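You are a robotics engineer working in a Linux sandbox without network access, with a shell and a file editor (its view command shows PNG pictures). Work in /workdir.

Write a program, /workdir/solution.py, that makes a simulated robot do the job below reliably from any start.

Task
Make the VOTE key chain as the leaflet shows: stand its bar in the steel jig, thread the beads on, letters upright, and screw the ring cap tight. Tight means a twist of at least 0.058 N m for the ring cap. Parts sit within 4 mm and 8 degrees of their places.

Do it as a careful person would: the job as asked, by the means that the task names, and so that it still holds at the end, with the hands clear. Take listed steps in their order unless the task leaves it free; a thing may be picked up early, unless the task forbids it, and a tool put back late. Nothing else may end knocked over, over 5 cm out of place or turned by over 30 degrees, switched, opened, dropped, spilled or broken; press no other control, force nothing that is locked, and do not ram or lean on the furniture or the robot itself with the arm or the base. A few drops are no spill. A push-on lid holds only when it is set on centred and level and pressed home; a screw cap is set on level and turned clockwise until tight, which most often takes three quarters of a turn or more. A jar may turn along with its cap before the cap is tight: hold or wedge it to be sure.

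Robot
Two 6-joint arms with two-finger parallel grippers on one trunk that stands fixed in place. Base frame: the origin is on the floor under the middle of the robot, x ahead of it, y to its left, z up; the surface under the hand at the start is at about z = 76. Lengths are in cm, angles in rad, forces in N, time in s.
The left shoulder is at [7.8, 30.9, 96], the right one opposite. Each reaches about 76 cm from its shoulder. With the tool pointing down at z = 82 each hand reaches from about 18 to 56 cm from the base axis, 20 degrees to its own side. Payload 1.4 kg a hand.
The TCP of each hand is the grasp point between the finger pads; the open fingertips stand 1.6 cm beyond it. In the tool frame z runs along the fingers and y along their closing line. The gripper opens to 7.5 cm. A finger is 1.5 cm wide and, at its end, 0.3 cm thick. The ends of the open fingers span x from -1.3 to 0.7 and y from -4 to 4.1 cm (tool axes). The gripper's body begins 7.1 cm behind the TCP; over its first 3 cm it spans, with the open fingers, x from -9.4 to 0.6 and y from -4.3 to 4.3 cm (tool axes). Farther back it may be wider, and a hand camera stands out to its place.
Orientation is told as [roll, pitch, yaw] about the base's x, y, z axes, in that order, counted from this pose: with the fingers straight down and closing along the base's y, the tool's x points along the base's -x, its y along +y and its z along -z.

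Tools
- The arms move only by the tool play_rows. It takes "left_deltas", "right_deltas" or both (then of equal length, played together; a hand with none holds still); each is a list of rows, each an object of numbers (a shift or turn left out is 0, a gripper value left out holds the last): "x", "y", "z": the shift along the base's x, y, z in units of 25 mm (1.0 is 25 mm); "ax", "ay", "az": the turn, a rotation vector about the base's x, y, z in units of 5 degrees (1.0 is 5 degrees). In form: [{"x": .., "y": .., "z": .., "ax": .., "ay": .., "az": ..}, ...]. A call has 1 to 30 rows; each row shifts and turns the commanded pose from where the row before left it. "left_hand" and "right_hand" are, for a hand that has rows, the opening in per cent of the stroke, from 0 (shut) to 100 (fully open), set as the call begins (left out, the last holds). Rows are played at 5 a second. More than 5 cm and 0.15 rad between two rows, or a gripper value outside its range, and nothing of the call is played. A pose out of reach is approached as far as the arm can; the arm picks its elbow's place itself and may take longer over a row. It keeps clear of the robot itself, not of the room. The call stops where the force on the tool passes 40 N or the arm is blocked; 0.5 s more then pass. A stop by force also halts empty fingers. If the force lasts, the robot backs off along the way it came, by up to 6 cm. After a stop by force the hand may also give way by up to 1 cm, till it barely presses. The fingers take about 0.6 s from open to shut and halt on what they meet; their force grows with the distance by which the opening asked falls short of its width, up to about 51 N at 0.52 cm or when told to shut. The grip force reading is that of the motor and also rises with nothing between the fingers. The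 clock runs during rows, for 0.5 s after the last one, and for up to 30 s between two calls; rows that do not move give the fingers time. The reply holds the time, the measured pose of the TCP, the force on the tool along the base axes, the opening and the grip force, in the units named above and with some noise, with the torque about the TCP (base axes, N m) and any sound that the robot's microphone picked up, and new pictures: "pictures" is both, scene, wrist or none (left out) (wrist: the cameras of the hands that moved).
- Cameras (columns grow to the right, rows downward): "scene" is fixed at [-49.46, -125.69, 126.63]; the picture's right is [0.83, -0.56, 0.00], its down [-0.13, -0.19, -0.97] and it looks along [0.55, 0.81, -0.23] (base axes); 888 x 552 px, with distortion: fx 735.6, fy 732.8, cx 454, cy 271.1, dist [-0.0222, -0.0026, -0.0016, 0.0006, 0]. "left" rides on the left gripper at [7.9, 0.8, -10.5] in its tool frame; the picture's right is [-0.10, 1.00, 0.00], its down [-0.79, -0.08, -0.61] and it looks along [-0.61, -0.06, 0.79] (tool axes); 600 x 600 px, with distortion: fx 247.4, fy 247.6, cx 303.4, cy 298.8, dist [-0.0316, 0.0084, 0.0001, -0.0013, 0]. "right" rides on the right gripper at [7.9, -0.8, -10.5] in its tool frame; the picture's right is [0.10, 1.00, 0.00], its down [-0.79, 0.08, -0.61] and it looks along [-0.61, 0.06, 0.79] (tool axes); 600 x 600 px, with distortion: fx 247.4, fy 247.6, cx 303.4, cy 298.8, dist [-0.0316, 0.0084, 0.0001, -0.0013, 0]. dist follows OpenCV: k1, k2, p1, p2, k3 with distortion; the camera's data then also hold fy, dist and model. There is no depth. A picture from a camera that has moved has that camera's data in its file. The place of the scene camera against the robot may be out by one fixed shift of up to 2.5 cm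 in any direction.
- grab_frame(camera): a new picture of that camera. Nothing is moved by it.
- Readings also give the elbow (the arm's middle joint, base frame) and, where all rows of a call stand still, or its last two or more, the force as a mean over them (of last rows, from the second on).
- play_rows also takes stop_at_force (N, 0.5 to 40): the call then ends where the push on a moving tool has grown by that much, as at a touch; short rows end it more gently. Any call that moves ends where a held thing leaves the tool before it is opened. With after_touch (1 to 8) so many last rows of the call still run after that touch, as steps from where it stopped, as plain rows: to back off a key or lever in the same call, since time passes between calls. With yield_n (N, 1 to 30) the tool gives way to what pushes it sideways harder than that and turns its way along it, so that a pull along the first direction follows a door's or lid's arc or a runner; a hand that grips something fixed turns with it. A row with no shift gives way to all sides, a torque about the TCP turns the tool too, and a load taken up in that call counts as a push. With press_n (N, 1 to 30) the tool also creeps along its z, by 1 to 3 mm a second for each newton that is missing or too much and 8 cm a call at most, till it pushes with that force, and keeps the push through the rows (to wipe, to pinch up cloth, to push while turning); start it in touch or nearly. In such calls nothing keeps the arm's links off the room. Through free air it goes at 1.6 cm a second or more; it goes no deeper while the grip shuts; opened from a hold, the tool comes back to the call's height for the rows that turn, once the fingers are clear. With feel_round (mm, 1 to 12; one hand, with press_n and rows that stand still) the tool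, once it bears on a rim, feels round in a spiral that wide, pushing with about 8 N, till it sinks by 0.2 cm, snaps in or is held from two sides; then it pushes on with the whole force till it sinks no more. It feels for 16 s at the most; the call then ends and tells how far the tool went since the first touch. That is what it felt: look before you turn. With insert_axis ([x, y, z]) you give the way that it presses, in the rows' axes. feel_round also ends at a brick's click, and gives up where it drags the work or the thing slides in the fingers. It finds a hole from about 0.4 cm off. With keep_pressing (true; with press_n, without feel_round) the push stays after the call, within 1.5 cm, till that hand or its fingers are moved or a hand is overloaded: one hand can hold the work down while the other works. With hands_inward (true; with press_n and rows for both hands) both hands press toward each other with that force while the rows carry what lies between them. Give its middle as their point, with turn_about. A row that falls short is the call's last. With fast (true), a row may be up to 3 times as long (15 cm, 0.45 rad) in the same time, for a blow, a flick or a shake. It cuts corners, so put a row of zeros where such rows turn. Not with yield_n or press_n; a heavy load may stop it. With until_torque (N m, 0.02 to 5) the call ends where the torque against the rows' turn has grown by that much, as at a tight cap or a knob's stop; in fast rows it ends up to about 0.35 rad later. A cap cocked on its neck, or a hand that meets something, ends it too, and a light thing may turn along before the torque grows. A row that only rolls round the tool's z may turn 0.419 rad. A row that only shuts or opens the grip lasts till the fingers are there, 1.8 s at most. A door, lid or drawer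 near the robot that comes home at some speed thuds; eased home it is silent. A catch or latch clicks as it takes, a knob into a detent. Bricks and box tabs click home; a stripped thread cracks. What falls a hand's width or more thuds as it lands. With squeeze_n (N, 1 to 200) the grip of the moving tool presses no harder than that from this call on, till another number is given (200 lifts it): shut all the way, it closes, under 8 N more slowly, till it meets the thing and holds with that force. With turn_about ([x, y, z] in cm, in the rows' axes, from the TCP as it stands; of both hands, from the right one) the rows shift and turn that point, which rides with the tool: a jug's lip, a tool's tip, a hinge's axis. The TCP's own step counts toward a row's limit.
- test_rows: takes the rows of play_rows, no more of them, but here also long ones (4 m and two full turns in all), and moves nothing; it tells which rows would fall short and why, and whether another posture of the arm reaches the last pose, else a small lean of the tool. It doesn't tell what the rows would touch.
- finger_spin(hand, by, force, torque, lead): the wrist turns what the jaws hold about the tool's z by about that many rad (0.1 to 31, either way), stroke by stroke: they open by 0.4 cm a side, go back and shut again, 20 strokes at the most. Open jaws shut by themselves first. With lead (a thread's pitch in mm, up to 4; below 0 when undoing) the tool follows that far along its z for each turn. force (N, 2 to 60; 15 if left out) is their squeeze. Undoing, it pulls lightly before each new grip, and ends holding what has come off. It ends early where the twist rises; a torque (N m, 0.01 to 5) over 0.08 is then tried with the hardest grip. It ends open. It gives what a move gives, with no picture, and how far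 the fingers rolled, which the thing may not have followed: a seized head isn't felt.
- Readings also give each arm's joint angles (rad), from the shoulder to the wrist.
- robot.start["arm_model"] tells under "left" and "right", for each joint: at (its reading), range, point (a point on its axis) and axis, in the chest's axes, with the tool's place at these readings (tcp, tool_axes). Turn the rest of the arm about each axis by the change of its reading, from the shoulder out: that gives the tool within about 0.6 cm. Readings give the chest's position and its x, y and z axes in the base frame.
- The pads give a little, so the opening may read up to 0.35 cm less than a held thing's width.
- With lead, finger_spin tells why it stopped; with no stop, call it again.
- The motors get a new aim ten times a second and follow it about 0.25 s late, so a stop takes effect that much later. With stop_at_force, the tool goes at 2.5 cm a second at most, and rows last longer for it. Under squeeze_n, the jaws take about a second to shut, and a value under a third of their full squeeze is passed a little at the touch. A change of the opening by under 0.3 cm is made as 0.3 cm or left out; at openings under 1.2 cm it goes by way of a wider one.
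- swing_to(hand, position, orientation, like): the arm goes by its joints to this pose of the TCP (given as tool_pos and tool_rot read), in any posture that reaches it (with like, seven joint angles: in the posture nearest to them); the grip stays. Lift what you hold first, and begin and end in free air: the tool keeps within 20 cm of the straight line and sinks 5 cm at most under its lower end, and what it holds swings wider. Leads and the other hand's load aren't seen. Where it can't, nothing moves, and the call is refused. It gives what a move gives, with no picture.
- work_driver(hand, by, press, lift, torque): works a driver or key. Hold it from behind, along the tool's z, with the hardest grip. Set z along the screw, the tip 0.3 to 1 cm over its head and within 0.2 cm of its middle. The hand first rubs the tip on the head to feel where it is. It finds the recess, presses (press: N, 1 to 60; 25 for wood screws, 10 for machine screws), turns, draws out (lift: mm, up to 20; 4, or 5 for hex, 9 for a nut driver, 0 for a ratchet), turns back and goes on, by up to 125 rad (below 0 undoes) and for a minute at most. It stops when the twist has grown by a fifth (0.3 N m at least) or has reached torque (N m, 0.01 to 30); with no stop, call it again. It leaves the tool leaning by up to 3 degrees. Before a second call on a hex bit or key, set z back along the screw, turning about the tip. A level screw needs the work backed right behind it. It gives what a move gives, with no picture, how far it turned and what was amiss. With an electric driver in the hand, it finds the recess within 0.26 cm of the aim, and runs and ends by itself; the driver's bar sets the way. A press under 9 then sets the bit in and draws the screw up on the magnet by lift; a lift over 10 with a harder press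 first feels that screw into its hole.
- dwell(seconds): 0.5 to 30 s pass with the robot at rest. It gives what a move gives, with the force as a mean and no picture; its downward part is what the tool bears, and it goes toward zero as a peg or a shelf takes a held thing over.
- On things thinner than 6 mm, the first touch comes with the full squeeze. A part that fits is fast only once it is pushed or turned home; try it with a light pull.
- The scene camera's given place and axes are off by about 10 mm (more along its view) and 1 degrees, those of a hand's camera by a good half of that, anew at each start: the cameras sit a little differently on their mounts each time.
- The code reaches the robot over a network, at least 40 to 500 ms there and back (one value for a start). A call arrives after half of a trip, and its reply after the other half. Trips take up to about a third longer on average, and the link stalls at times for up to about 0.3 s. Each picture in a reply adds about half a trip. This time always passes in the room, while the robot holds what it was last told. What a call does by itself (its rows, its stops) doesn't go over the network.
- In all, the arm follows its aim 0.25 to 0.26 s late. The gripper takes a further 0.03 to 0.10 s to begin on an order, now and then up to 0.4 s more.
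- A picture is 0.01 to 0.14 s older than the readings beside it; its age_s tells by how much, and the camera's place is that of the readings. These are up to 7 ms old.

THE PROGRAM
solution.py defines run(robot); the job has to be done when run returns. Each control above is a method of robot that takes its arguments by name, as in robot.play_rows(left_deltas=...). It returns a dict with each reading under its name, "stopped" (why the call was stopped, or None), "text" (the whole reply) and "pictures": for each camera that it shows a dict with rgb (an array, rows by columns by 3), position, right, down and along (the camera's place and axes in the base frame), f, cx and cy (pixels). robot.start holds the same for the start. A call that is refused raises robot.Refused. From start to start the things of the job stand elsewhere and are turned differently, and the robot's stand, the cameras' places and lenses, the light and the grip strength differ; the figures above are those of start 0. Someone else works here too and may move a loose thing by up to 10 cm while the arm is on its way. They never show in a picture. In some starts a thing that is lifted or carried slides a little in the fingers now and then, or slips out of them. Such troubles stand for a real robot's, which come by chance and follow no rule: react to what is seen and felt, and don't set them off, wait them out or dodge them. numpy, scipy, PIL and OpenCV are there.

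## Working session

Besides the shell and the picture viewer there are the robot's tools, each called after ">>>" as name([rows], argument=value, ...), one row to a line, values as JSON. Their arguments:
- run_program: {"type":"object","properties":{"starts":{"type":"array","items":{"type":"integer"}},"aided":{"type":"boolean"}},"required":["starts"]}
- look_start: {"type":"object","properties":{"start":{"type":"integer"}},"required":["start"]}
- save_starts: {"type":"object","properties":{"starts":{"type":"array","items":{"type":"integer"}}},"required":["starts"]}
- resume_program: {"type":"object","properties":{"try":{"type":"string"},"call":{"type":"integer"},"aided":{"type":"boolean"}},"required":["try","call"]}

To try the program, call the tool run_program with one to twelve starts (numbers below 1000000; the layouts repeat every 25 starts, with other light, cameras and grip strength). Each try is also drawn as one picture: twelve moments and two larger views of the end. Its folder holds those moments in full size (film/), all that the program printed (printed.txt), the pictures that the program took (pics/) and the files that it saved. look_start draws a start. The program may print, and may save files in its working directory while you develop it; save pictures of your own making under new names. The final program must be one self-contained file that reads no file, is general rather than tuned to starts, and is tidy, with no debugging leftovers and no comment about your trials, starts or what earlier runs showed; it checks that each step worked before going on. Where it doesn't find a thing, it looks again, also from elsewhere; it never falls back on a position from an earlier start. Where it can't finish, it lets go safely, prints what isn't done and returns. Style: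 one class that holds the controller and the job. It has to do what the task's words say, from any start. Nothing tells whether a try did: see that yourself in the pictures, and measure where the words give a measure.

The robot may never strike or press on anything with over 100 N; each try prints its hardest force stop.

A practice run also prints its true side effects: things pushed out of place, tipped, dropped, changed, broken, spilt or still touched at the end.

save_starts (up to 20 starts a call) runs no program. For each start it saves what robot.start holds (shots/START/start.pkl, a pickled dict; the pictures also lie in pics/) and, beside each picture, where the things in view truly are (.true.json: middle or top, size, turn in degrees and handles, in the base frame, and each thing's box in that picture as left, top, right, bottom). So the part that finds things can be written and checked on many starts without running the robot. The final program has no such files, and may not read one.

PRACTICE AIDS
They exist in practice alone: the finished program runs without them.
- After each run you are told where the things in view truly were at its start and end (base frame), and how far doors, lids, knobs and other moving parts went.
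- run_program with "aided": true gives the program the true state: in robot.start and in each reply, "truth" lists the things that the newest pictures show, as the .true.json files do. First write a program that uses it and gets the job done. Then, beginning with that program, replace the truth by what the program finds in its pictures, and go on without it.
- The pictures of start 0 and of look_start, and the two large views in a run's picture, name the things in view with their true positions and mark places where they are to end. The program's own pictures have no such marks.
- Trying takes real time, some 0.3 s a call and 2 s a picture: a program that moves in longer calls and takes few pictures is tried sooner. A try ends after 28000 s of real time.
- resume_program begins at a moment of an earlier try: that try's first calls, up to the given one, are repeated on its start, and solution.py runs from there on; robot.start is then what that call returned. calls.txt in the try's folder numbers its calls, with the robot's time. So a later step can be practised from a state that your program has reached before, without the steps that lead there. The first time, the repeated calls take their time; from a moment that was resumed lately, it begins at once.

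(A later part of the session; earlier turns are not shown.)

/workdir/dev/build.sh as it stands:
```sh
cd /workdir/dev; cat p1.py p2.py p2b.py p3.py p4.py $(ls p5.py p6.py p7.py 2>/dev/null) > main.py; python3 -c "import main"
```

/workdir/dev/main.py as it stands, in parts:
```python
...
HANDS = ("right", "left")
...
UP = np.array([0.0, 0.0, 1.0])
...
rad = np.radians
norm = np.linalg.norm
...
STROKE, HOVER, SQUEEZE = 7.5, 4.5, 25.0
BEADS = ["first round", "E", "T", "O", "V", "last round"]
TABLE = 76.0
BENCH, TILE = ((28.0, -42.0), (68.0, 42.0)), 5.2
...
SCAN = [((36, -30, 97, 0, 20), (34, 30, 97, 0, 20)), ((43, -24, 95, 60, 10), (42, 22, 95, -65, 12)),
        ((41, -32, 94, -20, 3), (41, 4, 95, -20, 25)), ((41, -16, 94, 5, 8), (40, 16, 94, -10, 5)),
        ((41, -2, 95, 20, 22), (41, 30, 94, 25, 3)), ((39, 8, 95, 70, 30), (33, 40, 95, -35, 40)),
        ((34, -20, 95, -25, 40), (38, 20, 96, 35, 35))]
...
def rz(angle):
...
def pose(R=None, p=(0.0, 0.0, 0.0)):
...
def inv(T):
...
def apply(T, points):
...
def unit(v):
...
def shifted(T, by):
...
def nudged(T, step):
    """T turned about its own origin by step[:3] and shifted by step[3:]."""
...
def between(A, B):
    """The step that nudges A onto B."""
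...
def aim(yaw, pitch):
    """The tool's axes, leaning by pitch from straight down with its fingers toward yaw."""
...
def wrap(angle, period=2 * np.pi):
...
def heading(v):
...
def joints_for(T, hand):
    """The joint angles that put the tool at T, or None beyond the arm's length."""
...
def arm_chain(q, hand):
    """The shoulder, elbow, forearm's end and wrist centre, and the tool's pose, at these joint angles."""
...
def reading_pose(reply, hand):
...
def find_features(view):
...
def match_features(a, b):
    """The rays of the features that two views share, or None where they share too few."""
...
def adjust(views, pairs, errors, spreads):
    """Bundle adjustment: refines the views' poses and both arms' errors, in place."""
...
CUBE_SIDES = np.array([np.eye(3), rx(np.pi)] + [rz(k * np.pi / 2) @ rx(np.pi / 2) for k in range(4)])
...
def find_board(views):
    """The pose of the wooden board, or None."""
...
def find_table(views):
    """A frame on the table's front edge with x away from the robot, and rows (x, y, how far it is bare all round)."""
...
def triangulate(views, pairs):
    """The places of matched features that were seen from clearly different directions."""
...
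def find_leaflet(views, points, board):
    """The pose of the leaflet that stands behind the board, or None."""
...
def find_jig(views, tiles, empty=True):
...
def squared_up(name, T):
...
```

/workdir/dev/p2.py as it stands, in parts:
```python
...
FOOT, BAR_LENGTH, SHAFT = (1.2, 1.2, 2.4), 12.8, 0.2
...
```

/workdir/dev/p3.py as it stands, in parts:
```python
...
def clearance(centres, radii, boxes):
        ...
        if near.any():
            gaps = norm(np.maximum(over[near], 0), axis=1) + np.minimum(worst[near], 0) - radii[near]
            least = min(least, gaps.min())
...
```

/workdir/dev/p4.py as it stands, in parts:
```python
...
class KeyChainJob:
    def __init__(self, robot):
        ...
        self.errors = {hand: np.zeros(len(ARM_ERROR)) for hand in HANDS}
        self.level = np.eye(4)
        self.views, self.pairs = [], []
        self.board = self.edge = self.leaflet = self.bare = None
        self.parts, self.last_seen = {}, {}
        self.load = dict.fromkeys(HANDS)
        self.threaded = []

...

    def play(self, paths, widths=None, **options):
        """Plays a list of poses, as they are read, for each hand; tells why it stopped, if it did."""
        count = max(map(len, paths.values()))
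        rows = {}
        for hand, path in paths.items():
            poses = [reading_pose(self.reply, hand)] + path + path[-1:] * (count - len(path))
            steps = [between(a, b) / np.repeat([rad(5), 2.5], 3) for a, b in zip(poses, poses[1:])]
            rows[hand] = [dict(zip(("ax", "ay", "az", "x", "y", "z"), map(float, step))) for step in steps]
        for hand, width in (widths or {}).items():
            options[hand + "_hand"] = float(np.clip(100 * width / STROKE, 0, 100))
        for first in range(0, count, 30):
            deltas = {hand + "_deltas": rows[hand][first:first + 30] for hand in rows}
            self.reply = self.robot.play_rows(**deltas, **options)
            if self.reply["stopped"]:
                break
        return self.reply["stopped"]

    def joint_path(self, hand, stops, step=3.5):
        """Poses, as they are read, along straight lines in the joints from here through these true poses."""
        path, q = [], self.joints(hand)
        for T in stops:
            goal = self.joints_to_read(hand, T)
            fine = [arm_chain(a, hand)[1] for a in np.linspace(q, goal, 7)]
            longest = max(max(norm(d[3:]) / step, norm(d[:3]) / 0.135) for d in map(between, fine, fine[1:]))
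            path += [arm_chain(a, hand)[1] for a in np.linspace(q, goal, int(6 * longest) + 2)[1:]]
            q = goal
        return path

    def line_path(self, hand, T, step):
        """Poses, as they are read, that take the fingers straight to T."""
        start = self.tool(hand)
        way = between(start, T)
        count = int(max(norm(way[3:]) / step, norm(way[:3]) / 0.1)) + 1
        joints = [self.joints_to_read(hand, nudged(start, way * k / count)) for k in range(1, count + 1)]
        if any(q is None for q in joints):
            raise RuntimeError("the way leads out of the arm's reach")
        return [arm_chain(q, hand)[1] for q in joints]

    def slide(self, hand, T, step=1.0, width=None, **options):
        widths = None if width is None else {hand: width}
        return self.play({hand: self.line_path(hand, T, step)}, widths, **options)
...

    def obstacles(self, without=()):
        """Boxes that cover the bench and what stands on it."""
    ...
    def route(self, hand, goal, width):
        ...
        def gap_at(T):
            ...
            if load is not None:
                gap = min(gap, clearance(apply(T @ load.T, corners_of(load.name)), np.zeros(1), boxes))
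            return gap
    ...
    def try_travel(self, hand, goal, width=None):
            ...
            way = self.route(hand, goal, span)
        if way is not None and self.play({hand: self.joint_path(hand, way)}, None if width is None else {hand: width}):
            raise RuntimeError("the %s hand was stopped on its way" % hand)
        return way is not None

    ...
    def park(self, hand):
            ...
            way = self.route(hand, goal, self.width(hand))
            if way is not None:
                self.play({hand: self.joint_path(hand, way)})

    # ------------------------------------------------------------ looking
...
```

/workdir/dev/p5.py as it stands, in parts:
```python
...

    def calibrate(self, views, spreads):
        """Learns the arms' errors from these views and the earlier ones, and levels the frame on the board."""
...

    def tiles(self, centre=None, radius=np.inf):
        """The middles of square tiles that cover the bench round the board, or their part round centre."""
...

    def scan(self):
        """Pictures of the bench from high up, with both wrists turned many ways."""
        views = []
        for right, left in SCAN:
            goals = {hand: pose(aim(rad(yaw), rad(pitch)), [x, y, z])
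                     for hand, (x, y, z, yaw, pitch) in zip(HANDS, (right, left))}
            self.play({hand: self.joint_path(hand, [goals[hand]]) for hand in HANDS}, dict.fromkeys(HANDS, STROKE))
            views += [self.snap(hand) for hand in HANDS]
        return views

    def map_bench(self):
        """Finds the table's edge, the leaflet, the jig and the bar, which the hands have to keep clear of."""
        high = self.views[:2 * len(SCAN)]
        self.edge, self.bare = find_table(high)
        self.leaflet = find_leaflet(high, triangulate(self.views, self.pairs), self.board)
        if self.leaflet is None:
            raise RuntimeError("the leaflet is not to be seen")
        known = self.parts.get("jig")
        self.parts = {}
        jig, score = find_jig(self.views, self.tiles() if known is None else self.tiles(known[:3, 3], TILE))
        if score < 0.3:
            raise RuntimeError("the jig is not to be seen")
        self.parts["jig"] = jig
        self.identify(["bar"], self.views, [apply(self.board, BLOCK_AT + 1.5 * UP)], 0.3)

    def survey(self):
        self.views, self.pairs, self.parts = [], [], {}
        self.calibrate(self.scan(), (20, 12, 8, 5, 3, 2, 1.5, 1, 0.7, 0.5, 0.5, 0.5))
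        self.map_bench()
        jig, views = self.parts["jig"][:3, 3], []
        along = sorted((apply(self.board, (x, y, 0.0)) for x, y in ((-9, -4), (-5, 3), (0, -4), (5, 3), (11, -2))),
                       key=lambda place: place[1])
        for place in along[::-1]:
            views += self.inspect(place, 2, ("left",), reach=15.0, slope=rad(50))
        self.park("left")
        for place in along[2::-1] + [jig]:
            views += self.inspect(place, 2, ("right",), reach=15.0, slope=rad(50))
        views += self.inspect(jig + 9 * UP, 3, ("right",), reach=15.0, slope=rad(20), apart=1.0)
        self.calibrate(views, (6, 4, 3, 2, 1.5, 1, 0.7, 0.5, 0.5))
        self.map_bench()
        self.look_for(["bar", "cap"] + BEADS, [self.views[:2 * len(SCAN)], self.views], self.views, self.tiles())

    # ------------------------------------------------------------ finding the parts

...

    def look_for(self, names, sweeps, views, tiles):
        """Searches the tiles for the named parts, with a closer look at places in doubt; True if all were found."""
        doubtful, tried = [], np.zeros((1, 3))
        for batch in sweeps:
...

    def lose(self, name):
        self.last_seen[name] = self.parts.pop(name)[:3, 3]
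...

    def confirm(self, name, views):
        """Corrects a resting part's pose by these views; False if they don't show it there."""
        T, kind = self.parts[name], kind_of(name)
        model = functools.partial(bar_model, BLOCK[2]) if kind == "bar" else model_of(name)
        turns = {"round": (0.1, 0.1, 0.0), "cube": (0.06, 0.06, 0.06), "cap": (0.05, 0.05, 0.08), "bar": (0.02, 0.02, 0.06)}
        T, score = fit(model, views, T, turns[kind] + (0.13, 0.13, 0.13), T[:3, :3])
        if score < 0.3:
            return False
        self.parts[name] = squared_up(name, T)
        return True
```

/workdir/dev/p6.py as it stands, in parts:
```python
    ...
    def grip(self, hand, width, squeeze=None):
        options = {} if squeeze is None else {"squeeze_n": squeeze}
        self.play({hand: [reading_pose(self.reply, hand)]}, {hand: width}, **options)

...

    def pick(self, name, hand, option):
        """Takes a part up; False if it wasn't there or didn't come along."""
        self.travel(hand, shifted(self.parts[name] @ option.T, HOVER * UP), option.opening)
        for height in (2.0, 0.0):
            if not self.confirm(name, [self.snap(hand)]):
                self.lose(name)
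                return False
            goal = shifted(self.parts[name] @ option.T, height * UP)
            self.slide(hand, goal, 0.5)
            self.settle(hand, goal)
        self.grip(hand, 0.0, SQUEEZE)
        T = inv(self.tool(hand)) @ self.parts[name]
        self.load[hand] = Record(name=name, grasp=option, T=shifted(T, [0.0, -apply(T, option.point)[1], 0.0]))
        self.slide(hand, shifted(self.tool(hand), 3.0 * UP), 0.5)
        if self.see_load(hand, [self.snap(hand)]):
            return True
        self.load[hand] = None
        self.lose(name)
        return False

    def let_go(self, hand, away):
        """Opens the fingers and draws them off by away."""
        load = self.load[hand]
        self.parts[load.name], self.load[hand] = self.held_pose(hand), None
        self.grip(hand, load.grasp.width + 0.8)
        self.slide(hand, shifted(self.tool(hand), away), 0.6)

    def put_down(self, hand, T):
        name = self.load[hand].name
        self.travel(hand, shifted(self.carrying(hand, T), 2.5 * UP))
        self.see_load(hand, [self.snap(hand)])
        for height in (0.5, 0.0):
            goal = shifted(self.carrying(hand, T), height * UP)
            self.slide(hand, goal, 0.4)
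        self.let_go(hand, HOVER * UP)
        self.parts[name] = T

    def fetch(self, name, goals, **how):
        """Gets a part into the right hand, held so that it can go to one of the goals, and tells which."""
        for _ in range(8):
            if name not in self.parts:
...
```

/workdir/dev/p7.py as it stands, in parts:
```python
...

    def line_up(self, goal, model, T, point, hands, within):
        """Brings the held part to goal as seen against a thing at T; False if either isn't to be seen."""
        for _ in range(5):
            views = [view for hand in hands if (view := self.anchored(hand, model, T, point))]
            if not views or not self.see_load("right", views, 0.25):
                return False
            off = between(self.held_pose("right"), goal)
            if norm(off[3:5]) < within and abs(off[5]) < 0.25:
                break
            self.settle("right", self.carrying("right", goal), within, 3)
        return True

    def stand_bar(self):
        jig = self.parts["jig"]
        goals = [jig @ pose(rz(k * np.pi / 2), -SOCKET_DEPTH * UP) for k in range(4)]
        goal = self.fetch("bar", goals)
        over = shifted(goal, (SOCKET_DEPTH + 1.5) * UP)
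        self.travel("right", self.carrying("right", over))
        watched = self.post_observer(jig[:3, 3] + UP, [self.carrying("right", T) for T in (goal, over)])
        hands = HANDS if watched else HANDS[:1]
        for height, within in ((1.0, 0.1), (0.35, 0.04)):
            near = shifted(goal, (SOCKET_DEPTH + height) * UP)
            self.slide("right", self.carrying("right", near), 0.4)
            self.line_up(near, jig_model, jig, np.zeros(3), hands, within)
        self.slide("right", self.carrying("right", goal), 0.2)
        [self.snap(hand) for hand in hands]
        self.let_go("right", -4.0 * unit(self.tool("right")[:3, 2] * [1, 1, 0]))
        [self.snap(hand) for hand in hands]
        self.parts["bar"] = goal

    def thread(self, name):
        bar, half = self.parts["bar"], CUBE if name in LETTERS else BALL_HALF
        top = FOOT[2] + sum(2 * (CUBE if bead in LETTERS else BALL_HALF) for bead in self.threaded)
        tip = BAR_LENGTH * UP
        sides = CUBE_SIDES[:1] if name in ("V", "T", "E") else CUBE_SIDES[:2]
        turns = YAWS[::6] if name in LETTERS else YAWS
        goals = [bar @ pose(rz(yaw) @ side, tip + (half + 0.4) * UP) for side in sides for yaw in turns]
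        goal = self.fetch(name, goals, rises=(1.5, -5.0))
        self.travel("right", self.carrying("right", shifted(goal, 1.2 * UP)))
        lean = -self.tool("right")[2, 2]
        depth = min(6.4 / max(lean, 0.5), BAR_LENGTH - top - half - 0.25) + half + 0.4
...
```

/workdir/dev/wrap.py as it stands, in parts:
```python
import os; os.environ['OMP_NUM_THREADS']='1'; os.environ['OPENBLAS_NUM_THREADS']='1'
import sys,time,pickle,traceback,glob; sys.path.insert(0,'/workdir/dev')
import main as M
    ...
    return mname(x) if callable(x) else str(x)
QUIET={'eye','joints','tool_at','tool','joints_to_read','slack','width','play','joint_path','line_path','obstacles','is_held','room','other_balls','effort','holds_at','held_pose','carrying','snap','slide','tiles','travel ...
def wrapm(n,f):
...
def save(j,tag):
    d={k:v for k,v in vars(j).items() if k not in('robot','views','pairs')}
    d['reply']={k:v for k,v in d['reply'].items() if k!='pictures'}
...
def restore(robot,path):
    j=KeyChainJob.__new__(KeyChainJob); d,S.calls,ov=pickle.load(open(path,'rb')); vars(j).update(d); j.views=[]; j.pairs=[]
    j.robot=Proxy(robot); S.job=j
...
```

View /workdir/tmp/a.jpg

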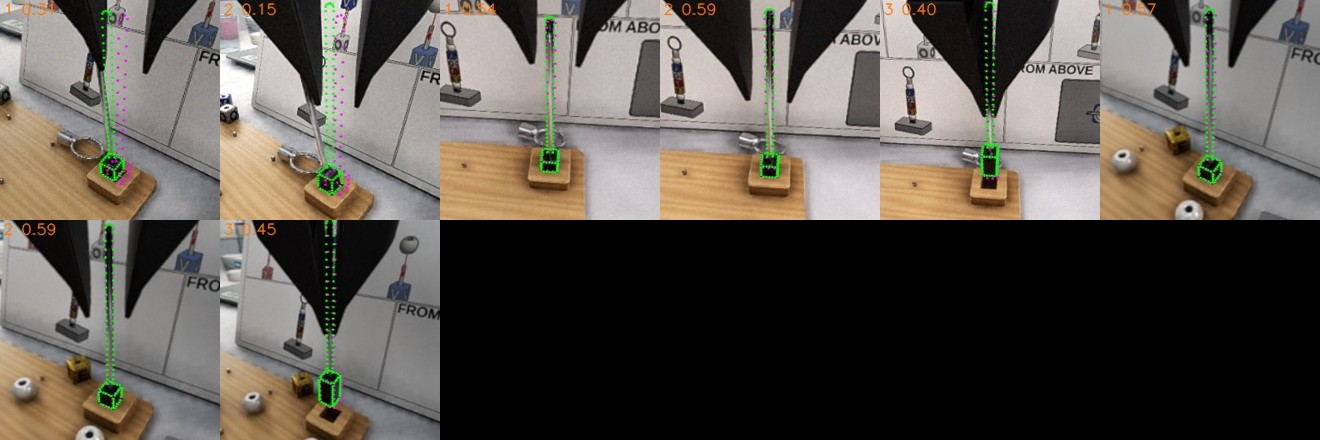

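```bash
cd /workdir; ls -la --time-style=full-iso runs/008_start0 | head -12; grep -c . runs/008_start0/log.txt; grep "play" runs/008_start0/log.txt | head -8 | cut -c1-150; grep "play" runs/008_start1/log.txt | head -14 | cut -c1-150
sed -i 's/np.zeros(1), /0.0, /g' dev/p4.py dev/p5.py dev/p6.py
python3 - <<'EOF'
import re
s=open('/workdir/dev/p3.py').read()
s=s.replace("gaps = norm(np.maximum(over[near], 0), axis=1) + np.minimum(worst[near], 0) - radii[near]","gaps = norm(np.maximum(over[near], 0), axis=1) + (np.minimum(worst, 0) - radii)[near]")
open('/workdir/dev/p3.py','w').write(s)
EOF
bash dev/build.sh
cat > solution.py <<'EOF'
import sys; sys.path.insert(0,'/workdir/dev')
from wrap import *
@guarded
def run(robot):
    j=fresh(robot); h='right'
    cmd=[reading_pose(j.reply,h)]
    def go(T,step=0.5,still=0,tag=''):
        way=between(cmd[0],T); n=int(max(norm(way[3:])/step,norm(way[:3])/0.12))+1
        rows=[dict(zip(("ax","ay","az","x","y","z"),map(float,way/n/np.repeat([rad(5),2.5],3))))]*n+[{}]*still
        j.reply=j.robot.play_rows(right_deltas=rows); cmd[0]=T
        a=between(T,reading_pose(j.reply,h))*K6; dq=(j.joints(h)-joints_for(T,h))*57.3
        log(tag,n,'err',a,'dq',dq,'F',np.array(j.reply['right_wrist_force']))
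    def wait():
        j.reply=j.robot.dwell(seconds=1.0); log('   dwell err',between(cmd[0],reading_pose(j.reply,h))*K6)
    A=pose(aim(0.2,0.4),[42,-20,95])
    go(A,3.5,0,'fast'); wait(); wait()
    for k in range(3): go(shifted(cmd[0],[0,0,-0.3]),0.3,0,'down')
    go(shifted(cmd[0],[0,0,-3]),0.3,0,'down3'); wait()
    go(shifted(cmd[0],[0,0,3]),0.3,0,'up3'); wait()
    for d in ([0.1,0,0],[-0.1,0,0],[0,0.1,0],[0,-0.1,0],[0,0,-0.1],[0,0,0.1]):
        for k in range(4): go(shifted(cmd[0],d),0.3,0,str(d))
    go(pose(aim(0.5,0.2),[40,-5,97]),3.5,0,'fast'); wait()
    go(A,3.5,2,'fast+2'); wait()
    go(shifted(A,[0,0,-4]),1.0,0,'down4'); wait()
    go(shifted(A,[-4,0,-4]),1.0,0,'back4'); wait()
    go(shifted(A,[0,0,-4]),1.0,0,'fwd4'); wait()
EOF
```

```text
total 1520
drwxr-xr-x  4 agent agent    4096 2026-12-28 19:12:38.384249279 +0000 .
drwxr-xr-x 18 agent agent    4096 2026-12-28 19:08:55.248239868 +0000 ..
-rw-r--r--  1 agent agent    1629 1970-01-01 00:00:00.000000000 +0000 calls.txt
-rw-r--r--  1 agent agent   87904 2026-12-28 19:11:35.977404440 +0000 ck_survey.pkl
drwxr-xr-x  2 agent agent    4096 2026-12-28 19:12:38.372249279 +0000 film
-rw-r--r--  1 agent agent 1377663 1970-01-01 00:00:00.000000000 +0000 film.png
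-rw-r--r--  1 agent agent    6593 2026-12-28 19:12:15.572248317 +0000 log.txt
-rw-r--r--  1 agent agent   14353 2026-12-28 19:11:58.935581401 +0000 ov001.jpg
-rw-r--r--  1 agent agent   15173 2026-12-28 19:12:05.517542209 +0000 ov002.jpg
-rw-r--r--  1 agent agent   15830 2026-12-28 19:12:15.570526149 +0000 ov003.jpg
drwxr-xr-x  2 agent agent    4096 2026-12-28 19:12:15.487723080 +0000 pics
101
  66  154.9 c 44.7        > play r 11 {'right_hand': 26.67} p [43.54 -8.84 88.82] F [0.5 1.2 1.6] M [-0.06  0.01 -0.03] w 2.05 0.1  
  68  157.5 c 44.7        > play r 5  p [43.23 -8.4  86.47] F [2.  1.1 0.9] M [-0.02  0.03  0.01] w 2.05 0.1  
  69  158.6 c 44.7        > play r 1  p [43.11 -8.56 86.21] F [1.7 1.4 0.1] M [-0.04  0.04 -0.05] w 2.05 0.1  
  70  159.8 c 44.7        > play r 1  p [43.24 -8.61 86.27] F [ 0.8  0.3 -0.1] M [-0.06 -0.01 -0.03] w 2.05 0.1  
  71  160.9 c 44.7        > play r 1  p [43.11 -8.54 86.36] F [-0.9 -0.1 -1.3] M [ 0.02 -0.01  0.04] w 2.05 0.0  
  72  162.0 c 44.8        > play r 1  p [43.14 -8.49 86.41] F [-2.5 -1.2 -0.9] M [0.04 0.03 0.01] w 2.05 0.0  
  73  163.1 c 44.8        > play r 1  p [43.2  -8.56 86.41] F [-0.2  0.1 -0.2] M [ 0.05 -0.01  0.04] w 2.05 0.1  
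  75  165.6 c 44.8        > play r 4  p [43.16 -8.66 84.56] F [0.1 0.4 1.4] M [-0.01  0.03  0.02] w 2.05 0.0  
  65  116.8 c 41.7        > play r 14 {'right_hand': 26.67} p [48.17  1.26 88.51] F [2.2 0.8 0.4] M [0.04 0.01 0.05] w 2.01 0.1  
  67  118.5 c 41.8        > play r 5  p [48.26  1.49 86.82] F [ 0.9 -0.5  1.3] M [-0.03  0.05  0.03] w 2.01 0.1  
  68  119.3 c 41.8        > play r 1  p [48.21  1.21 86.19] F [-2.1 -2.3  1.2] M [-0.02  0.01  0.05] w 2.01 0.1  
  69  120.1 c 41.8        > play r 1  p [48.26  1.41 86.2 ] F [-3.9 -3.3  0.8] M [-0.01  0.01  0.03] w 2.01 0.0  
  70  120.8 c 41.8        > play r 1  p [48.29  1.39 86.28] F [-1.   0.4 -0.5] M [-0.01 -0.05  0.03] w 2.01 0.1  
  71  121.6 c 41.8        > play r 1  p [48.24  1.4  86.38] F [-2.9 -3.1 -1.2] M [ 0.02 -0.01 -0.01] w 2.01 0.0  
  72  122.4 c 41.8        > play r 1  p [48.25  1.39 86.37] F [-1.7 -1.  -0.5] M [ 0.02 -0.02  0.03] w 2.01 0.0  
  74  124.1 c 41.9        > play r 5  p [48.05  1.13 84.43] F [0.7 2.1 0.8] M [-0.04  0.02 -0.01] w 2.01 0.1  
  75  124.9 c 41.9        > play r 1  p [48.2   1.31 84.32] F [0.3 0.9 1.3] M [ 0.02  0.06 -0.01] w 2.01 0.0  
  76  126.2 c 41.9        > play r 1 {'squeeze_n': 25.0, 'right_hand': 0.0} p [48.27  1.28 84.29] F [-0.4  0.8  2.6] M [-0.06  0.01  0.  ] w 0.31 55.2
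  77  128.2 c 41.9        > play r 7  p [48.38  1.2  86.93] F [ 0.2 -0.3 -2.3] M [ 0.02 -0.01  0.  ] w 0.31 27.8  
```

>>> run_program(starts=[2], aided=true)

```text
start 2: the program ran to its end; ended at 67 s after 44 calls; force stops 0; side effects: none; picture: runs/009_start2/film.png
truly, at the start (base frame, cm): beading jig middle [48.2, -18.1, 77.1], turned -167.0 degrees; key chain bar middle [53.6, -8.8, 83.2], turned -90.0 degrees; round bead middle [56.9, -8.7, 76.7], turned -166.0 degrees; gold e bead middle [50.9, -1.2, 77.6], turned 47.0 degrees; red t bead middle [44.5, 8.9, 76.8], turned 103.0 degrees; silver o bead middle [53.6, 10.8, 77.6], turned -76.0 degrees; blue v bead middle [44.6, 3.8, 76.8], turned -70.0 degrees; round bead middle [53.5, -5.3, 77.5], turned 105.0 degrees; ring cap middle [48.8, -11.4, 77.1], turned -51.0 degrees; stir stick middle [53.4, 53.2, 76.1], turned -94.0 degrees; stir stick middle [56.6, 54.0, 76.1], turned -89.0 degrees; stir stick middle [59.8, 53.2, 76.1], turned -92.0 degrees; bead board middle [51.0, 1.0, 77.0], turned -90.0 degrees; key chain leaflet middle [66.0, -10.0, 90.5], turned -90.0 degrees; stir stick middle [63.0, 54.0, 76.1], turned -87.0 degrees
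truly, at the end (base frame, cm): beading jig middle [48.2, -18.1, 77.1], turned -167.0 degrees; key chain bar middle [53.6, -8.8, 83.2], turned -90.0 degrees; round bead middle [56.9, -8.7, 76.7], turned -166.0 degrees; gold e bead middle [50.9, -1.2, 77.6], turned 47.0 degrees; red t bead middle [44.5, 8.9, 76.8], turned 103.0 degrees; silver o bead middle [53.6, 10.8, 77.6], turned -76.0 degrees; blue v bead middle [44.6, 3.8, 76.8], turned -70.0 degrees; round bead middle [53.5, -5.3, 77.5], turned 105.0 degrees; ring cap middle [48.8, -11.4, 77.1], turned -51.0 degrees; key chain leaflet middle [66.0, -10.0, 90.5], turned -90.0 degrees; bead board middle [51.0, 1.0, 77.0], turned -90.0 degrees; stir stick middle [53.4, 53.2, 76.1], turned -94.0 degrees; stir stick middle [56.6, 54.0, 76.1], turned -89.0 degrees; stir stick middle [59.8, 53.2, 76.1], turned -92.0 degrees; stir stick middle [63.0, 54.0, 76.1], turned -87.0 degrees
truly, parts that move: kitchen scale tare button slides from 0 (shut) to 2 (open) mm: -0 at the start, -0 to -0 on the way, -0 at the end
calls 44 t 67 cpu 1
```

```bash
cd /workdir; cut -c20-200 runs/009_start2/log.txt
```

```text
 fast 5 err [-0.02  0.11 -0.46 -0.18 -0.15  0.26] dq [-0.13 -0.42 -0.11  0.66 -0.12  0.31] F [-0.2 -0.1  1.3]
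    dwell err [-0.02  0.11 -0.46 -0.19 -0.16  0.24]
    dwell err [-0.02  0.11 -0.46 -0.2  -0.16  0.23]
 down 1 err [-0.04  0.22 -0.46 -0.14 -0.08  0.17] dq [-0.04 -0.18 -0.22  0.64 -0.14  0.39] F [-0.1  0.3  0.6]
 down 1 err [-0.04  0.22 -0.46 -0.13 -0.14  0.18] dq [-0.14 -0.2  -0.22  0.66 -0.11  0.3 ] F [1.5 0.7 1.7]
 down 1 err [-0.02  0.11 -0.34 -0.13 -0.11  0.15] dq [-0.1  -0.28 -0.03  0.43 -0.09  0.23] F [ 1.7 -0.4  1.4]
 down3 11 err [-0.05  0.22 -0.17 -0.13 -0.01  0.18] dq [ 0.05 -0.18 -0.25  0.67 -0.07  0.21] F [0.9 0.7 1.5]
    dwell err [-0.05  0.22 -0.17 -0.14 -0.01  0.17]
 up3 11 err [ 0.   -0.   -0.29  0.06 -0.01 -0.08] dq [-0.02  0.15  0.   -0.14 -0.1   0.24] F [ 0.   0.  -1.6]
    dwell err [ 0.   -0.   -0.29  0.07 -0.01 -0.07]
 [0.1, 0, 0] 1 err [ 0.03 -0.17 -0.34  0.09 -0.01 -0.  ] dq [-0.03  0.04 -0.01 -0.19 -0.14  0.29] F [-2.2 -1.4 -1.7]
 [0.1, 0, 0] 1 err [ 0.06 -0.28 -0.34  0.07 -0.01  0.08] dq [-0.01 -0.13  0.03 -0.18 -0.15  0.3 ] F [-2.8 -0.7 -0.8]
 [0.1, 0, 0] 1 err [ 0.03 -0.17 -0.46  0.02 -0.02 -0.  ] dq [-0.   -0.11  0.17 -0.22 -0.19  0.42] F [-4.  -0.7 -1.1]
 [0.1, 0, 0] 1 err [ 0.06 -0.28 -0.46 -0.   -0.02  0.04] dq [ 0.01 -0.27  0.29 -0.3  -0.2   0.42] F [-3.  -0.1 -1.2]
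 [-0.1, 0, 0] 1 err [ 0.03 -0.17 -0.46  0.07 -0.01  0.05] dq [-0.01 -0.02 -0.06 -0.08 -0.19  0.41] F [-1.2 -0.2 -0.4]
 [-0.1, 0, 0] 1 err [ 0.03 -0.17 -0.34  0.08  0.04  0.02] dq [ 0.06  0.04 -0.06 -0.14 -0.17  0.36] F [1.2 0.4 0.4]
 [-0.1, 0, 0] 1 err [ 0.02 -0.11 -0.4   0.09 -0.02 -0.02] dq [-0.04  0.09 -0.04 -0.15 -0.15  0.33] F [3.1 0.6 0.5]
 [-0.1, 0, 0] 1 err [ 0.03 -0.17 -0.34  0.11 -0.06  0.11] dq [-0.11  0.01 -0.23  0.05 -0.1   0.21] F [3.6 0.8 0.7]
 [0, 0.1, 0] 1 err [ 0.01 -0.06 -0.23  0.07 -0.08  0.05] dq [-0.14  0.03 -0.14  0.06 -0.04  0.08] F [ 3.2  0.3 -0.2]
 [0, 0.1, 0] 1 err [ 0.01 -0.06 -0.06  0.04 -0.06  0.04] dq [-0.11 -0.02 -0.06  0.02  0.01 -0.05] F [-0.1 -0.7 -1.1]
 [0, 0.1, 0] 1 err [ 0.01 -0.06  0.06  0.02 -0.09  0.04] dq [-0.15 -0.08  0.01 -0.    0.08 -0.19] F [-3.5 -1.  -1.8]
 [0, 0.1, 0] 1 err [ 0.01 -0.06  0.17  0.03 -0.1   0.07] dq [-0.18 -0.08 -0.06  0.06  0.13 -0.33] F [-3.  -1.5 -1.4]
 [0, -0.1, 0] 1 err [ 0.01 -0.06  0.17  0.03  0.01  0.07] dq [-0.01 -0.01 -0.14  0.08  0.07 -0.17] F [-2.  -0.8 -0.8]
 [0, -0.1, 0] 1 err [ 0.03 -0.17  0.06  0.05  0.05  0.08] dq [ 0.06 -0.04 -0.1  -0.03 -0.01 -0.  ] F [0.5 0.  0.5]
 [0, -0.1, 0] 1 err [ 0.03 -0.17 -0.06  0.09  0.02  0.1 ] dq [ 0.    0.02 -0.21  0.03 -0.04  0.05] F [-1.7 -0.5 -1.1]
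 [0, -0.1, 0] 1 err [ 0.01 -0.06 -0.17  0.08  0.08  0.08] dq [ 0.1   0.14 -0.34  0.15 -0.11  0.25] F [ 0.7  0.8 -0.5]
 [0, 0, -0.1] 1 err [ 0.   -0.   -0.29  0.01  0.01  0.08] dq [ 0.03  0.   -0.19  0.19 -0.12  0.29] F [2.4 1.4 0.7]
 [0, 0, -0.1] 1 err [-0.04  0.22 -0.29 -0.06 -0.02  0.08] dq [ 0.01  0.04 -0.28  0.48 -0.1   0.28] F [1.8 0.5 1. ]
 [0, 0, -0.1] 1 err [-0.04  0.22 -0.29 -0.08  0.    0.13] dq [ 0.05 -0.01 -0.34  0.58 -0.11  0.31] F [0.6 1.  1.3]
 [0, 0, -0.1] 1 err [-0.05  0.22 -0.17 -0.11  0.01  0.08] dq [ 0.07 -0.05 -0.17  0.46 -0.08  0.23] F [0.1 0.2 1.8]
 [0, 0, 0.1] 1 err [-0.05  0.22 -0.17 -0.12  0.03 -0.01] dq [ 0.1  -0.03  0.01  0.26 -0.09  0.26] F [1.1 0.1 0.2]
 [0, 0, 0.1] 1 err [-0.02  0.11 -0.17 -0.04  0.04 -0.03] dq [ 0.09  0.05 -0.02  0.09 -0.09  0.24] F [-2.7 -0.3 -1.6]
 [0, 0, 0.1] 1 err [-0.    0.   -0.17  0.01  0.03 -0.  ] dq [ 0.05  0.04 -0.05  0.02 -0.09  0.21] F [-0.8 -0.1 -2.1]
 [0, 0, 0.1] 1 err [-0.    0.   -0.17  0.02  0.03 -0.09] dq [ 0.05  0.09  0.09 -0.18 -0.09  0.2 ] F [-0.9  0.  -1.7]
 fast 5 err [-0.12 -0.13  0.19 -0.05  0.    0.16] dq [ 0.11 -0.09 -0.22  0.27 -0.15 -0.11] F [-4.5 -3.3 -2.4]
    dwell err [-0.09 -0.18  0.31 -0.05  0.05  0.18]
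 fast+2 5 err [-0.15  0.2  -0.1  -0.01 -0.09 -0.12] dq [-0.09  0.17  0.03  0.04 -0.09 -0.02] F [0.9 1.3 0.3]
    dwell err [-0.15  0.2  -0.1  -0.02 -0.09 -0.13]
 down4 5 err [-0.13  0.09 -0.1  -0.05 -0.11  0.15] dq [-0.1  -0.15 -0.19  0.46 -0.09 -0.03] F [0.  0.5 1.6]
    dwell err [-0.13  0.09 -0.1  -0.06 -0.12  0.14]
 back4 5 err [ 0.07  0.42  0.41 -0.16 -0.01 -0.14] dq [-0.07  0.07  0.17  0.12  0.37 -0.36] F [3.  0.1 1.4]
    dwell err [ 0.05  0.54  0.47 -0.18 -0.01 -0.15]
 fwd4 5 err [ 0.06 -0.28 -0.23 -0.07  0.01  0.06] dq [ 0.07 -0.4   0.41 -0.29 -0.14  0.27] F [-4.3 -0.8 -1.7]
    dwell err [ 0.06 -0.28 -0.23 -0.04  0.01  0.05]
```

```bash
cd /workdir; python3 - <<'EOF'
import re
def sub(f,a,b,cnt=1):
    s=open(f).read(); assert a in s,(f,a); open(f,'w').write(s.replace(a,b,cnt))
def cut(f,a,b,new):
    s=open(f).read(); i=s.index(a); k=s.index(b,i) if b else len(s); open(f,'w').write(s[:i]+new+s[k:])
f='dev/p4.py'
sub(f,"""        self.level = np.eye(4)
""","""        self.level = np.eye(4)
        self.command = {hand: reading_pose(robot.start, hand) for hand in HANDS}
        self.lead = {hand: np.zeros(3) for hand in HANDS}
""")
sub(f,"self.parts, self.last_seen = {}, {}","self.parts = {}")
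sub(f,"self.threaded = []","self.mounted = []")
cut(f,"    def play(self","    def obstacles(",'''    def play(self, paths, widths=None, **options):
        """Commands a list of poses, as they are read, for each hand; tells why it stopped, if it did."""
        count = max(map(len, paths.values()))
        rows = {}
        for hand, path in paths.items():
            poses = [self.command[hand]] + path + path[-1:] * (count - len(path))
            steps = [between(a, b) / np.repeat([rad(5), 2.5], 3) for a, b in zip(poses, poses[1:])]
            rows[hand] = [dict(zip(("ax", "ay", "az", "x", "y", "z"), map(float, step))) for step in steps]
            self.command[hand] = path[-1]
        for hand, width in (widths or {}).items():
            options[hand + "_hand"] = float(np.clip(100 * width / STROKE, 0, 100))
        for first in range(0, count, 30):
            deltas = {hand + "_deltas": rows[hand][first:first + 30] for hand in rows}
            self.reply = self.robot.play_rows(**deltas, **options)
            if self.reply["stopped"]:
                break
        for hand in paths:
            reading = reading_pose(self.reply, hand)
            if self.reply["stopped"] or norm(between(reading, self.command[hand])[3:]) > 2.0:
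                self.command[hand], self.lead[hand] = reading, np.zeros(3)
        return self.reply["stopped"]

    def move(self, paths, widths=None, **options):
        """Plays paths along which nothing should be met."""
        if why := self.play(paths, widths, **options):
            raise RuntimeError("a move was cut short: %s" % why)

    def joint_path(self, hand, stops, step=3.5):
        """Poses, as they are read, along straight lines in the joints from here through these true poses."""
        path, q = [], joints_for(self.command[hand], hand)
        q = self.joints(hand) if q is None else q
        for T in stops:
            goal = self.joints_to_read(hand, T)
            fine = [arm_chain(a, hand)[1] for a in np.linspace(q, goal, 7)]
            longest = max(max(norm(d[3:]) / step, norm(d[:3]) / 0.135) for d in map(between, fine, fine[1:]))
            path += [arm_chain(a, hand)[1] for a in np.linspace(q, goal, int(6 * longest) + 2)[1:]]
            q = goal
        self.lead[hand] = np.zeros(3)
        return path + path[-1:]

    def line_path(self, hand, stops, step):
        """Poses, as they are read, that take the fingers straight through these true poses."""
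        path = [self.command[hand]]
        for T in stops:
            if self.slack(hand, T) < -0.01:
                raise RuntimeError("the way leads out of the arm's reach")
            start = path[-1]
            way = between(start, shifted(arm_chain(self.joints_to_read(hand, T), hand)[1], self.lead[hand]))
            count = int(max(norm(way[3:]) / step, norm(way[:3]) / 0.1)) + 1
            path += [nudged(start, way * k / count) for k in range(1, count + 1)]
        return path[1:]

    def slide(self, hand, *stops, step=0.5, **options):
        self.move({hand: self.line_path(hand, stops, step)}, **options)

    def lower(self, hand, T, rise=0.5, step=0.4):
        """After a move down, brings the fingers down onto T with the lead that the joints' friction then needs."""
        self.lead[hand] = self.command[hand][:3, 3] - reading_pose(self.reply, hand)[:3, 3]
        self.slide(hand, shifted(T, rise * UP), T, step=step)

''')
sub(f,"""        if way is not None and self.play({hand: self.joint_path(hand, way)}, None if width is None else {hand: width}):
            raise RuntimeError("the %s hand was stopped on its way" % hand)
""","""        if way is not None:
            self.move({hand: self.joint_path(hand, way)}, None if width is None else {hand: width})
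""")
sub(f,"                self.play({hand: self.joint_path(hand, way)})","                self.move({hand: self.joint_path(hand, way)})")

f='dev/p5.py'
cut(f,"    def calibrate(","    def tiles(",'''    def take_in(self, views, spreads):
        """Adds views to those of the bench and finds the board; with spreads, it first learns the arms' errors."""
        for view in views:
            view.features = find_features(view)
            self.pairs += [(len(self.views), k, *shared) for k, known in enumerate(self.views)
                           if (shared := match_features(view, known))]
            self.views.append(view)
        if spreads:
            self.shift_views(inv(self.level))
            adjust(self.views, self.pairs, self.errors, spreads)
        board = find_board(self.high)
        if board is None:
            raise RuntimeError("the board is not to be seen")
        board = fit(board_model, views_of(self.views, board[:3, 3], 16, 4.0), board, blurs=(0.15, 0.1))[0]
        self.board = pose(rz(heading(board[:3, 0])), [*board[:2, 3], TABLE + BOARD[2]])
        if spreads:
            self.level = self.board @ inv(board)
            self.shift_views(self.level)

    def shift_views(self, T):
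        for view in self.views:
            view.T = T @ view.T

''')
cut(f,"    def scan(","    # ------------------------------------------------------------ finding the parts",'''    def scan(self):
        """Pictures of the bench from high up, with both wrists turned many ways."""
        views = []
        for right, left in SCAN:
            goals = {hand: pose(aim(rad(yaw), rad(pitch)), [x, y, z])
                     for hand, (x, y, z, yaw, pitch) in zip(HANDS, (right, left))}
            if self.leaflet is None:
                self.move({hand: self.joint_path(hand, [goals[hand]]) for hand in HANDS}, dict.fromkeys(HANDS, STROKE))
                views += [self.snap(hand) for hand in HANDS]
            else:
                views += [self.snap(hand) for hand in HANDS if self.try_travel(hand, goals[hand])]
        return views

    def map_bench(self):
        """Finds the table's edge, the leaflet, the jig and the bar, which the hands have to keep clear of."""
        self.edge, self.bare = find_table(self.high)
        leaflet = find_leaflet(self.high, triangulate(self.views, self.pairs), self.board)
        if leaflet is None:
            raise RuntimeError("the leaflet is not to be seen")
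        self.leaflet, known = leaflet, self.parts.get("jig")
        near = known is not None and len(self.views) > len(self.high)
        jig, score = find_jig(self.views, self.tiles(known[:3, 3], TILE) if near else self.tiles(), not self.mounted)
        if score < 0.3:
            raise RuntimeError("the jig is not to be seen")
        if known is not None and jig[:3, 0] @ known[:3, 0] < 0:
            jig = jig @ pose(rz(np.pi))
        self.parts = {name: jig @ inv(known) @ T if name in self.mounted else T
                      for name, T in self.parts.items() if name in self.mounted or self.is_held(name)}
        self.parts["jig"] = jig
        self.identify(["bar"], self.views, [apply(self.board, BLOCK_AT + 1.5 * UP)], 0.3)

    def close_views(self):
        """Pictures of the board and the jig from nearby."""
        jig, views = self.parts["jig"][:3, 3], []
        along = sorted((apply(self.board, (x, y, 0.0)) for x, y in ((-9, -4), (-5, 3), (0, -4), (5, 3), (11, -2))),
                       key=lambda place: place[1])
        for place in along[::-1]:
            views += self.inspect(place, 2, ("left",), reach=15.0, slope=rad(50))
        self.park("left")
        for place in along[2::-1] + [jig]:
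            views += self.inspect(place, 2, ("right",), reach=15.0, slope=rad(50))
        return views + self.inspect(jig + 9 * UP, 3, ("right",), reach=15.0, slope=rad(20), apart=1.0)

    def survey(self):
        """Looks the whole bench over; the first time, the same pictures calibrate the arms."""
        self.high, self.views, self.pairs = self.scan(), [], []
        self.take_in(self.high, () if self.calibrated else (20, 12, 8, 5, 3, 2, 1.5, 1, 0.7, 0.5, 0.5, 0.5))
        self.map_bench()
        self.take_in(self.close_views(), () if self.calibrated else (6, 4, 3, 2, 1.5, 1, 0.7, 0.5, 0.5))
        self.calibrated = True
        self.map_bench()
        names = ["bar"] + BEADS + ["cap"]
        if not self.look_for(names, [self.high, self.views], self.views):
            board, views = apply(inv(self.edge), self.board[:3, 3]), []
            for side in (22, 14, 6, -2, -10, -20, -30):
                views += self.inspect(apply(self.edge, board + (0.0, side, 0.0)), 3, reach=19.0)
            self.look_for(names, [views], views)

''')
sub(f,"def look_for(self, names, sweeps, views, tiles):","def look_for(self, names, sweeps, views):")
sub(f,"Searches the tiles for","Searches the bench for")
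sub(f,"doubtful, tried = [], np.zeros((1, 3))","doubtful, tried, tiles = [], np.zeros((1, 3)), self.tiles()")
cut(f,"    def lose(",None,'''    def confirm(self, name, views):
        """Corrects a resting part's pose by these views, which have to show it about there."""
        known, kind = self.parts[name], kind_of(name)
        model = functools.partial(bar_model, BLOCK[2]) if kind == "bar" else model_of(name)
        turns = {"round": (0.1, 0.1, 0.0), "cube": (0.06, 0.06, 0.06), "cap": (0.05, 0.05, 0.08), "bar": (0.02, 0.02, 0.06)}
        T, score = fit(model, views, known, turns[kind] + (0.13, 0.13, 0.13), known[:3, :3])
        if score < 0.33 or norm(T[:3, 3] - known[:3, 3]) > 0.6:
            raise RuntimeError("the %s is no longer where it was" % name)
        self.parts[name] = squared_up(name, T)
''')
sub('dev/p4.py',"self.views, self.pairs = [], []","self.calibrated = False\n        self.high, self.views, self.pairs = [], [], []")

f='dev/p6.py'
sub(f,"self.play({hand: [reading_pose(self.reply, hand)]}, {hand: width}, **options)","self.move({hand: [self.command[hand]]}, {hand: width}, **options)")
cut(f,"    def pick(",None,'''    def pick(self, name, hand, option):
        """Takes a part up."""
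        hover = HOVER + 3.5 * (name == "bar")
        self.travel(hand, shifted(self.parts[name] @ option.T, hover * UP), option.opening)
        self.confirm(name, [self.snap(hand)])
        self.slide(hand, *(shifted(self.parts[name] @ option.T, rise * UP) for rise in (hover - 0.5, 2.0)), step=0.7)
        self.confirm(name, [self.snap(hand)])
        goal = self.parts[name] @ option.T
        self.lower(hand, goal, 1.6)
        if norm(between(self.tool(hand), goal)[3:]) > 0.12:
            self.lower(hand, goal)
        self.grip(hand, 0.0, SQUEEZE)
        T = inv(self.tool(hand)) @ self.parts[name]
        self.load[hand] = Record(name=name, grasp=option, T=shifted(T, [0.0, -apply(T, option.point)[1], 0.0]))
        self.slide(hand, shifted(goal, 3.0 * UP))
        if not self.see_load(hand, [self.snap(hand)]):
            raise RuntimeError("the %s didn't come along as it should" % name)

    def let_go(self, hand, away):
        """Opens the fingers and draws them off by away."""
        load = self.load[hand]
        self.parts[load.name], self.load[hand] = self.held_pose(hand), None
        self.grip(hand, load.grasp.width + 0.8)
        self.slide(hand, shifted(self.tool(hand), away), step=0.7)

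    def put_down(self, hand, T):
        name = self.load[hand].name
        self.travel(hand, shifted(self.carrying(hand, T), 3.0 * UP))
        self.slide(hand, shifted(self.carrying(hand, T), 1.5 * UP))
        self.see_load(hand, [self.snap(hand)])
        self.lower(hand, self.carrying(hand, T), 1.2, 0.3)
        self.let_go(hand, HOVER * UP)
        self.parts[name] = T

    def fetch(self, name, goals, **how):
        """Gets a part into the right hand, held so that it can go to one of the goals, and tells which."""
        for _ in range(6):
            if name not in self.parts:
                raise RuntimeError("the %s is not to be found" % name)
            step = self.plan(name, goals, **how)
            self.pick(name, step.hand, step.grasp)
            if step.final:
                return step.to
            self.put_down(step.hand, step.to)
        raise RuntimeError("the %s could not be turned the right way" % name)
''')
f='dev/p7.py'
cut(f,"    def line_up(",None,'''    def line_up(self, goal, model, T, point, hands, within):
        """Brings the held part down to goal, as seen against a thing at T."""
        self.slide("right", *(self.carrying("right", shifted(goal, rise * UP)) for rise in (0.8, 0.0)), step=0.4)
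        for _ in range(5):
            views = [view for hand in hands if (view := self.anchored(hand, model, T, point))]
            if not views or not self.see_load("right", views, 0.25):
                raise RuntimeError("the %s is not to be seen at the jig" % self.load["right"].name)
            off = between(self.held_pose("right"), goal)
            if norm(off[3:5]) < within and abs(off[5]) < 0.2 and norm(off[:3]) < rad(3):
                break
            self.lower("right", self.carrying("right", goal), 0.7)

    def backward(self, hand, length=4.0):
        return -length * unit(self.tool(hand)[:3, 2] - self.tool(hand)[:3, 0] * 2) * [1, 1, 0]

    def stand_bar(self):
        jig = self.parts["jig"]
        goals = [jig @ pose(rz(k * np.pi / 2), -SOCKET_DEPTH * UP) for k in range(4)]
        goal = self.fetch("bar", goals)
        over = shifted(goal, (SOCKET_DEPTH + 2.0) * UP)
        self.travel("right", self.carrying("right", over))
        watched = self.post_observer(jig[:3, 3] + UP, [self.carrying("right", T) for T in (goal, over)])
        hands = HANDS if watched else HANDS[:1]
        self.line_up(shifted(goal, (SOCKET_DEPTH + 0.5) * UP), jig_model, jig, np.zeros(3), hands, 0.05)
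        self.lower("right", self.carrying("right", goal), SOCKET_DEPTH + 0.4, 0.2)
        [self.snap(hand) for hand in hands]
        self.let_go("right", self.backward("right"))
        [self.snap(hand) for hand in hands]
        self.parts["bar"] = goal
        self.mounted.append("bar")

    def thread(self, name):
        bar, half = self.parts["bar"], CUBE if name in LETTERS else BALL_HALF
        top = FOOT[2] + sum(2 * (CUBE if bead in LETTERS else BALL_HALF) for bead in self.mounted[1:])
        tip = BAR_LENGTH * UP
        sides = CUBE_SIDES[:1] if name in ("V", "T", "E") else CUBE_SIDES[:2]
        turns = YAWS[::6] if name in LETTERS else YAWS
        goals = [bar @ pose(rz(yaw) @ side, tip + (half + 0.5) * UP) for side in sides for yaw in turns]
        goal = self.fetch(name, goals, rises=(1.5, -5.0))
        self.travel("right", self.carrying("right", shifted(goal, 1.5 * UP)))
        lean = -self.tool("right")[2, 2]
        depth = min(6.4 / max(lean, 0.5), BAR_LENGTH - top - half - 0.25) + half + 0.5
        end = shifted(goal, -depth * bar[:3, 2])
        watched = self.post_observer(apply(bar, tip), [self.carrying("right", T) for T in (goal, end)])
        hands = HANDS if watched else HANDS[:1]
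        model = functools.partial(bar_model, FOOT[2], covered=max(top, BAR_LENGTH - 5.0))
        self.line_up(goal, model, bar, tip, hands, 0.08)
        self.lower("right", self.carrying("right", shifted(goal, -2.0 * bar[:3, 2])), 1.9, 0.2)
        [self.snap(hand) for hand in hands]
        self.slide("right", self.carrying("right", end), step=0.4)
        self.let_go("right", self.backward("right"))
        [self.snap(hand) for hand in hands]
        self.parts[name] = pose(end[:3, :3], apply(bar, (top + half) * UP))
        self.mounted.append(name)
''')
sub('dev/wrap.py',"'try_travel'}","'try_travel','move','shift_views','backward','inspect'}")
sub('dev/wrap.py',"not in('robot','views','pairs')}","not in('robot','views','pairs','high')}")
sub('dev/wrap.py',"j.views=[]; j.pairs=[]","j.views=[]; j.pairs=[]; j.high=[]")
EOF
bash dev/build.sh
cat > solution.py <<'EOF'
import sys; sys.path.insert(0,'/workdir/dev')
from wrap import *
@guarded
def run(robot):
    j=fresh(robot)
    j.survey(); print(compare(j)); print('missing',[n for n in BEADS+['bar','cap'] if n not in j.parts])
    j.park('left')
    save(j,'survey')
    S.draw=True
    j.stand_bar(); save(j,'bar')
    for n in BEADS[:2]:
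        j.thread(n); save(j,n.split()[0])
EOF
```

```text
(no output)
```

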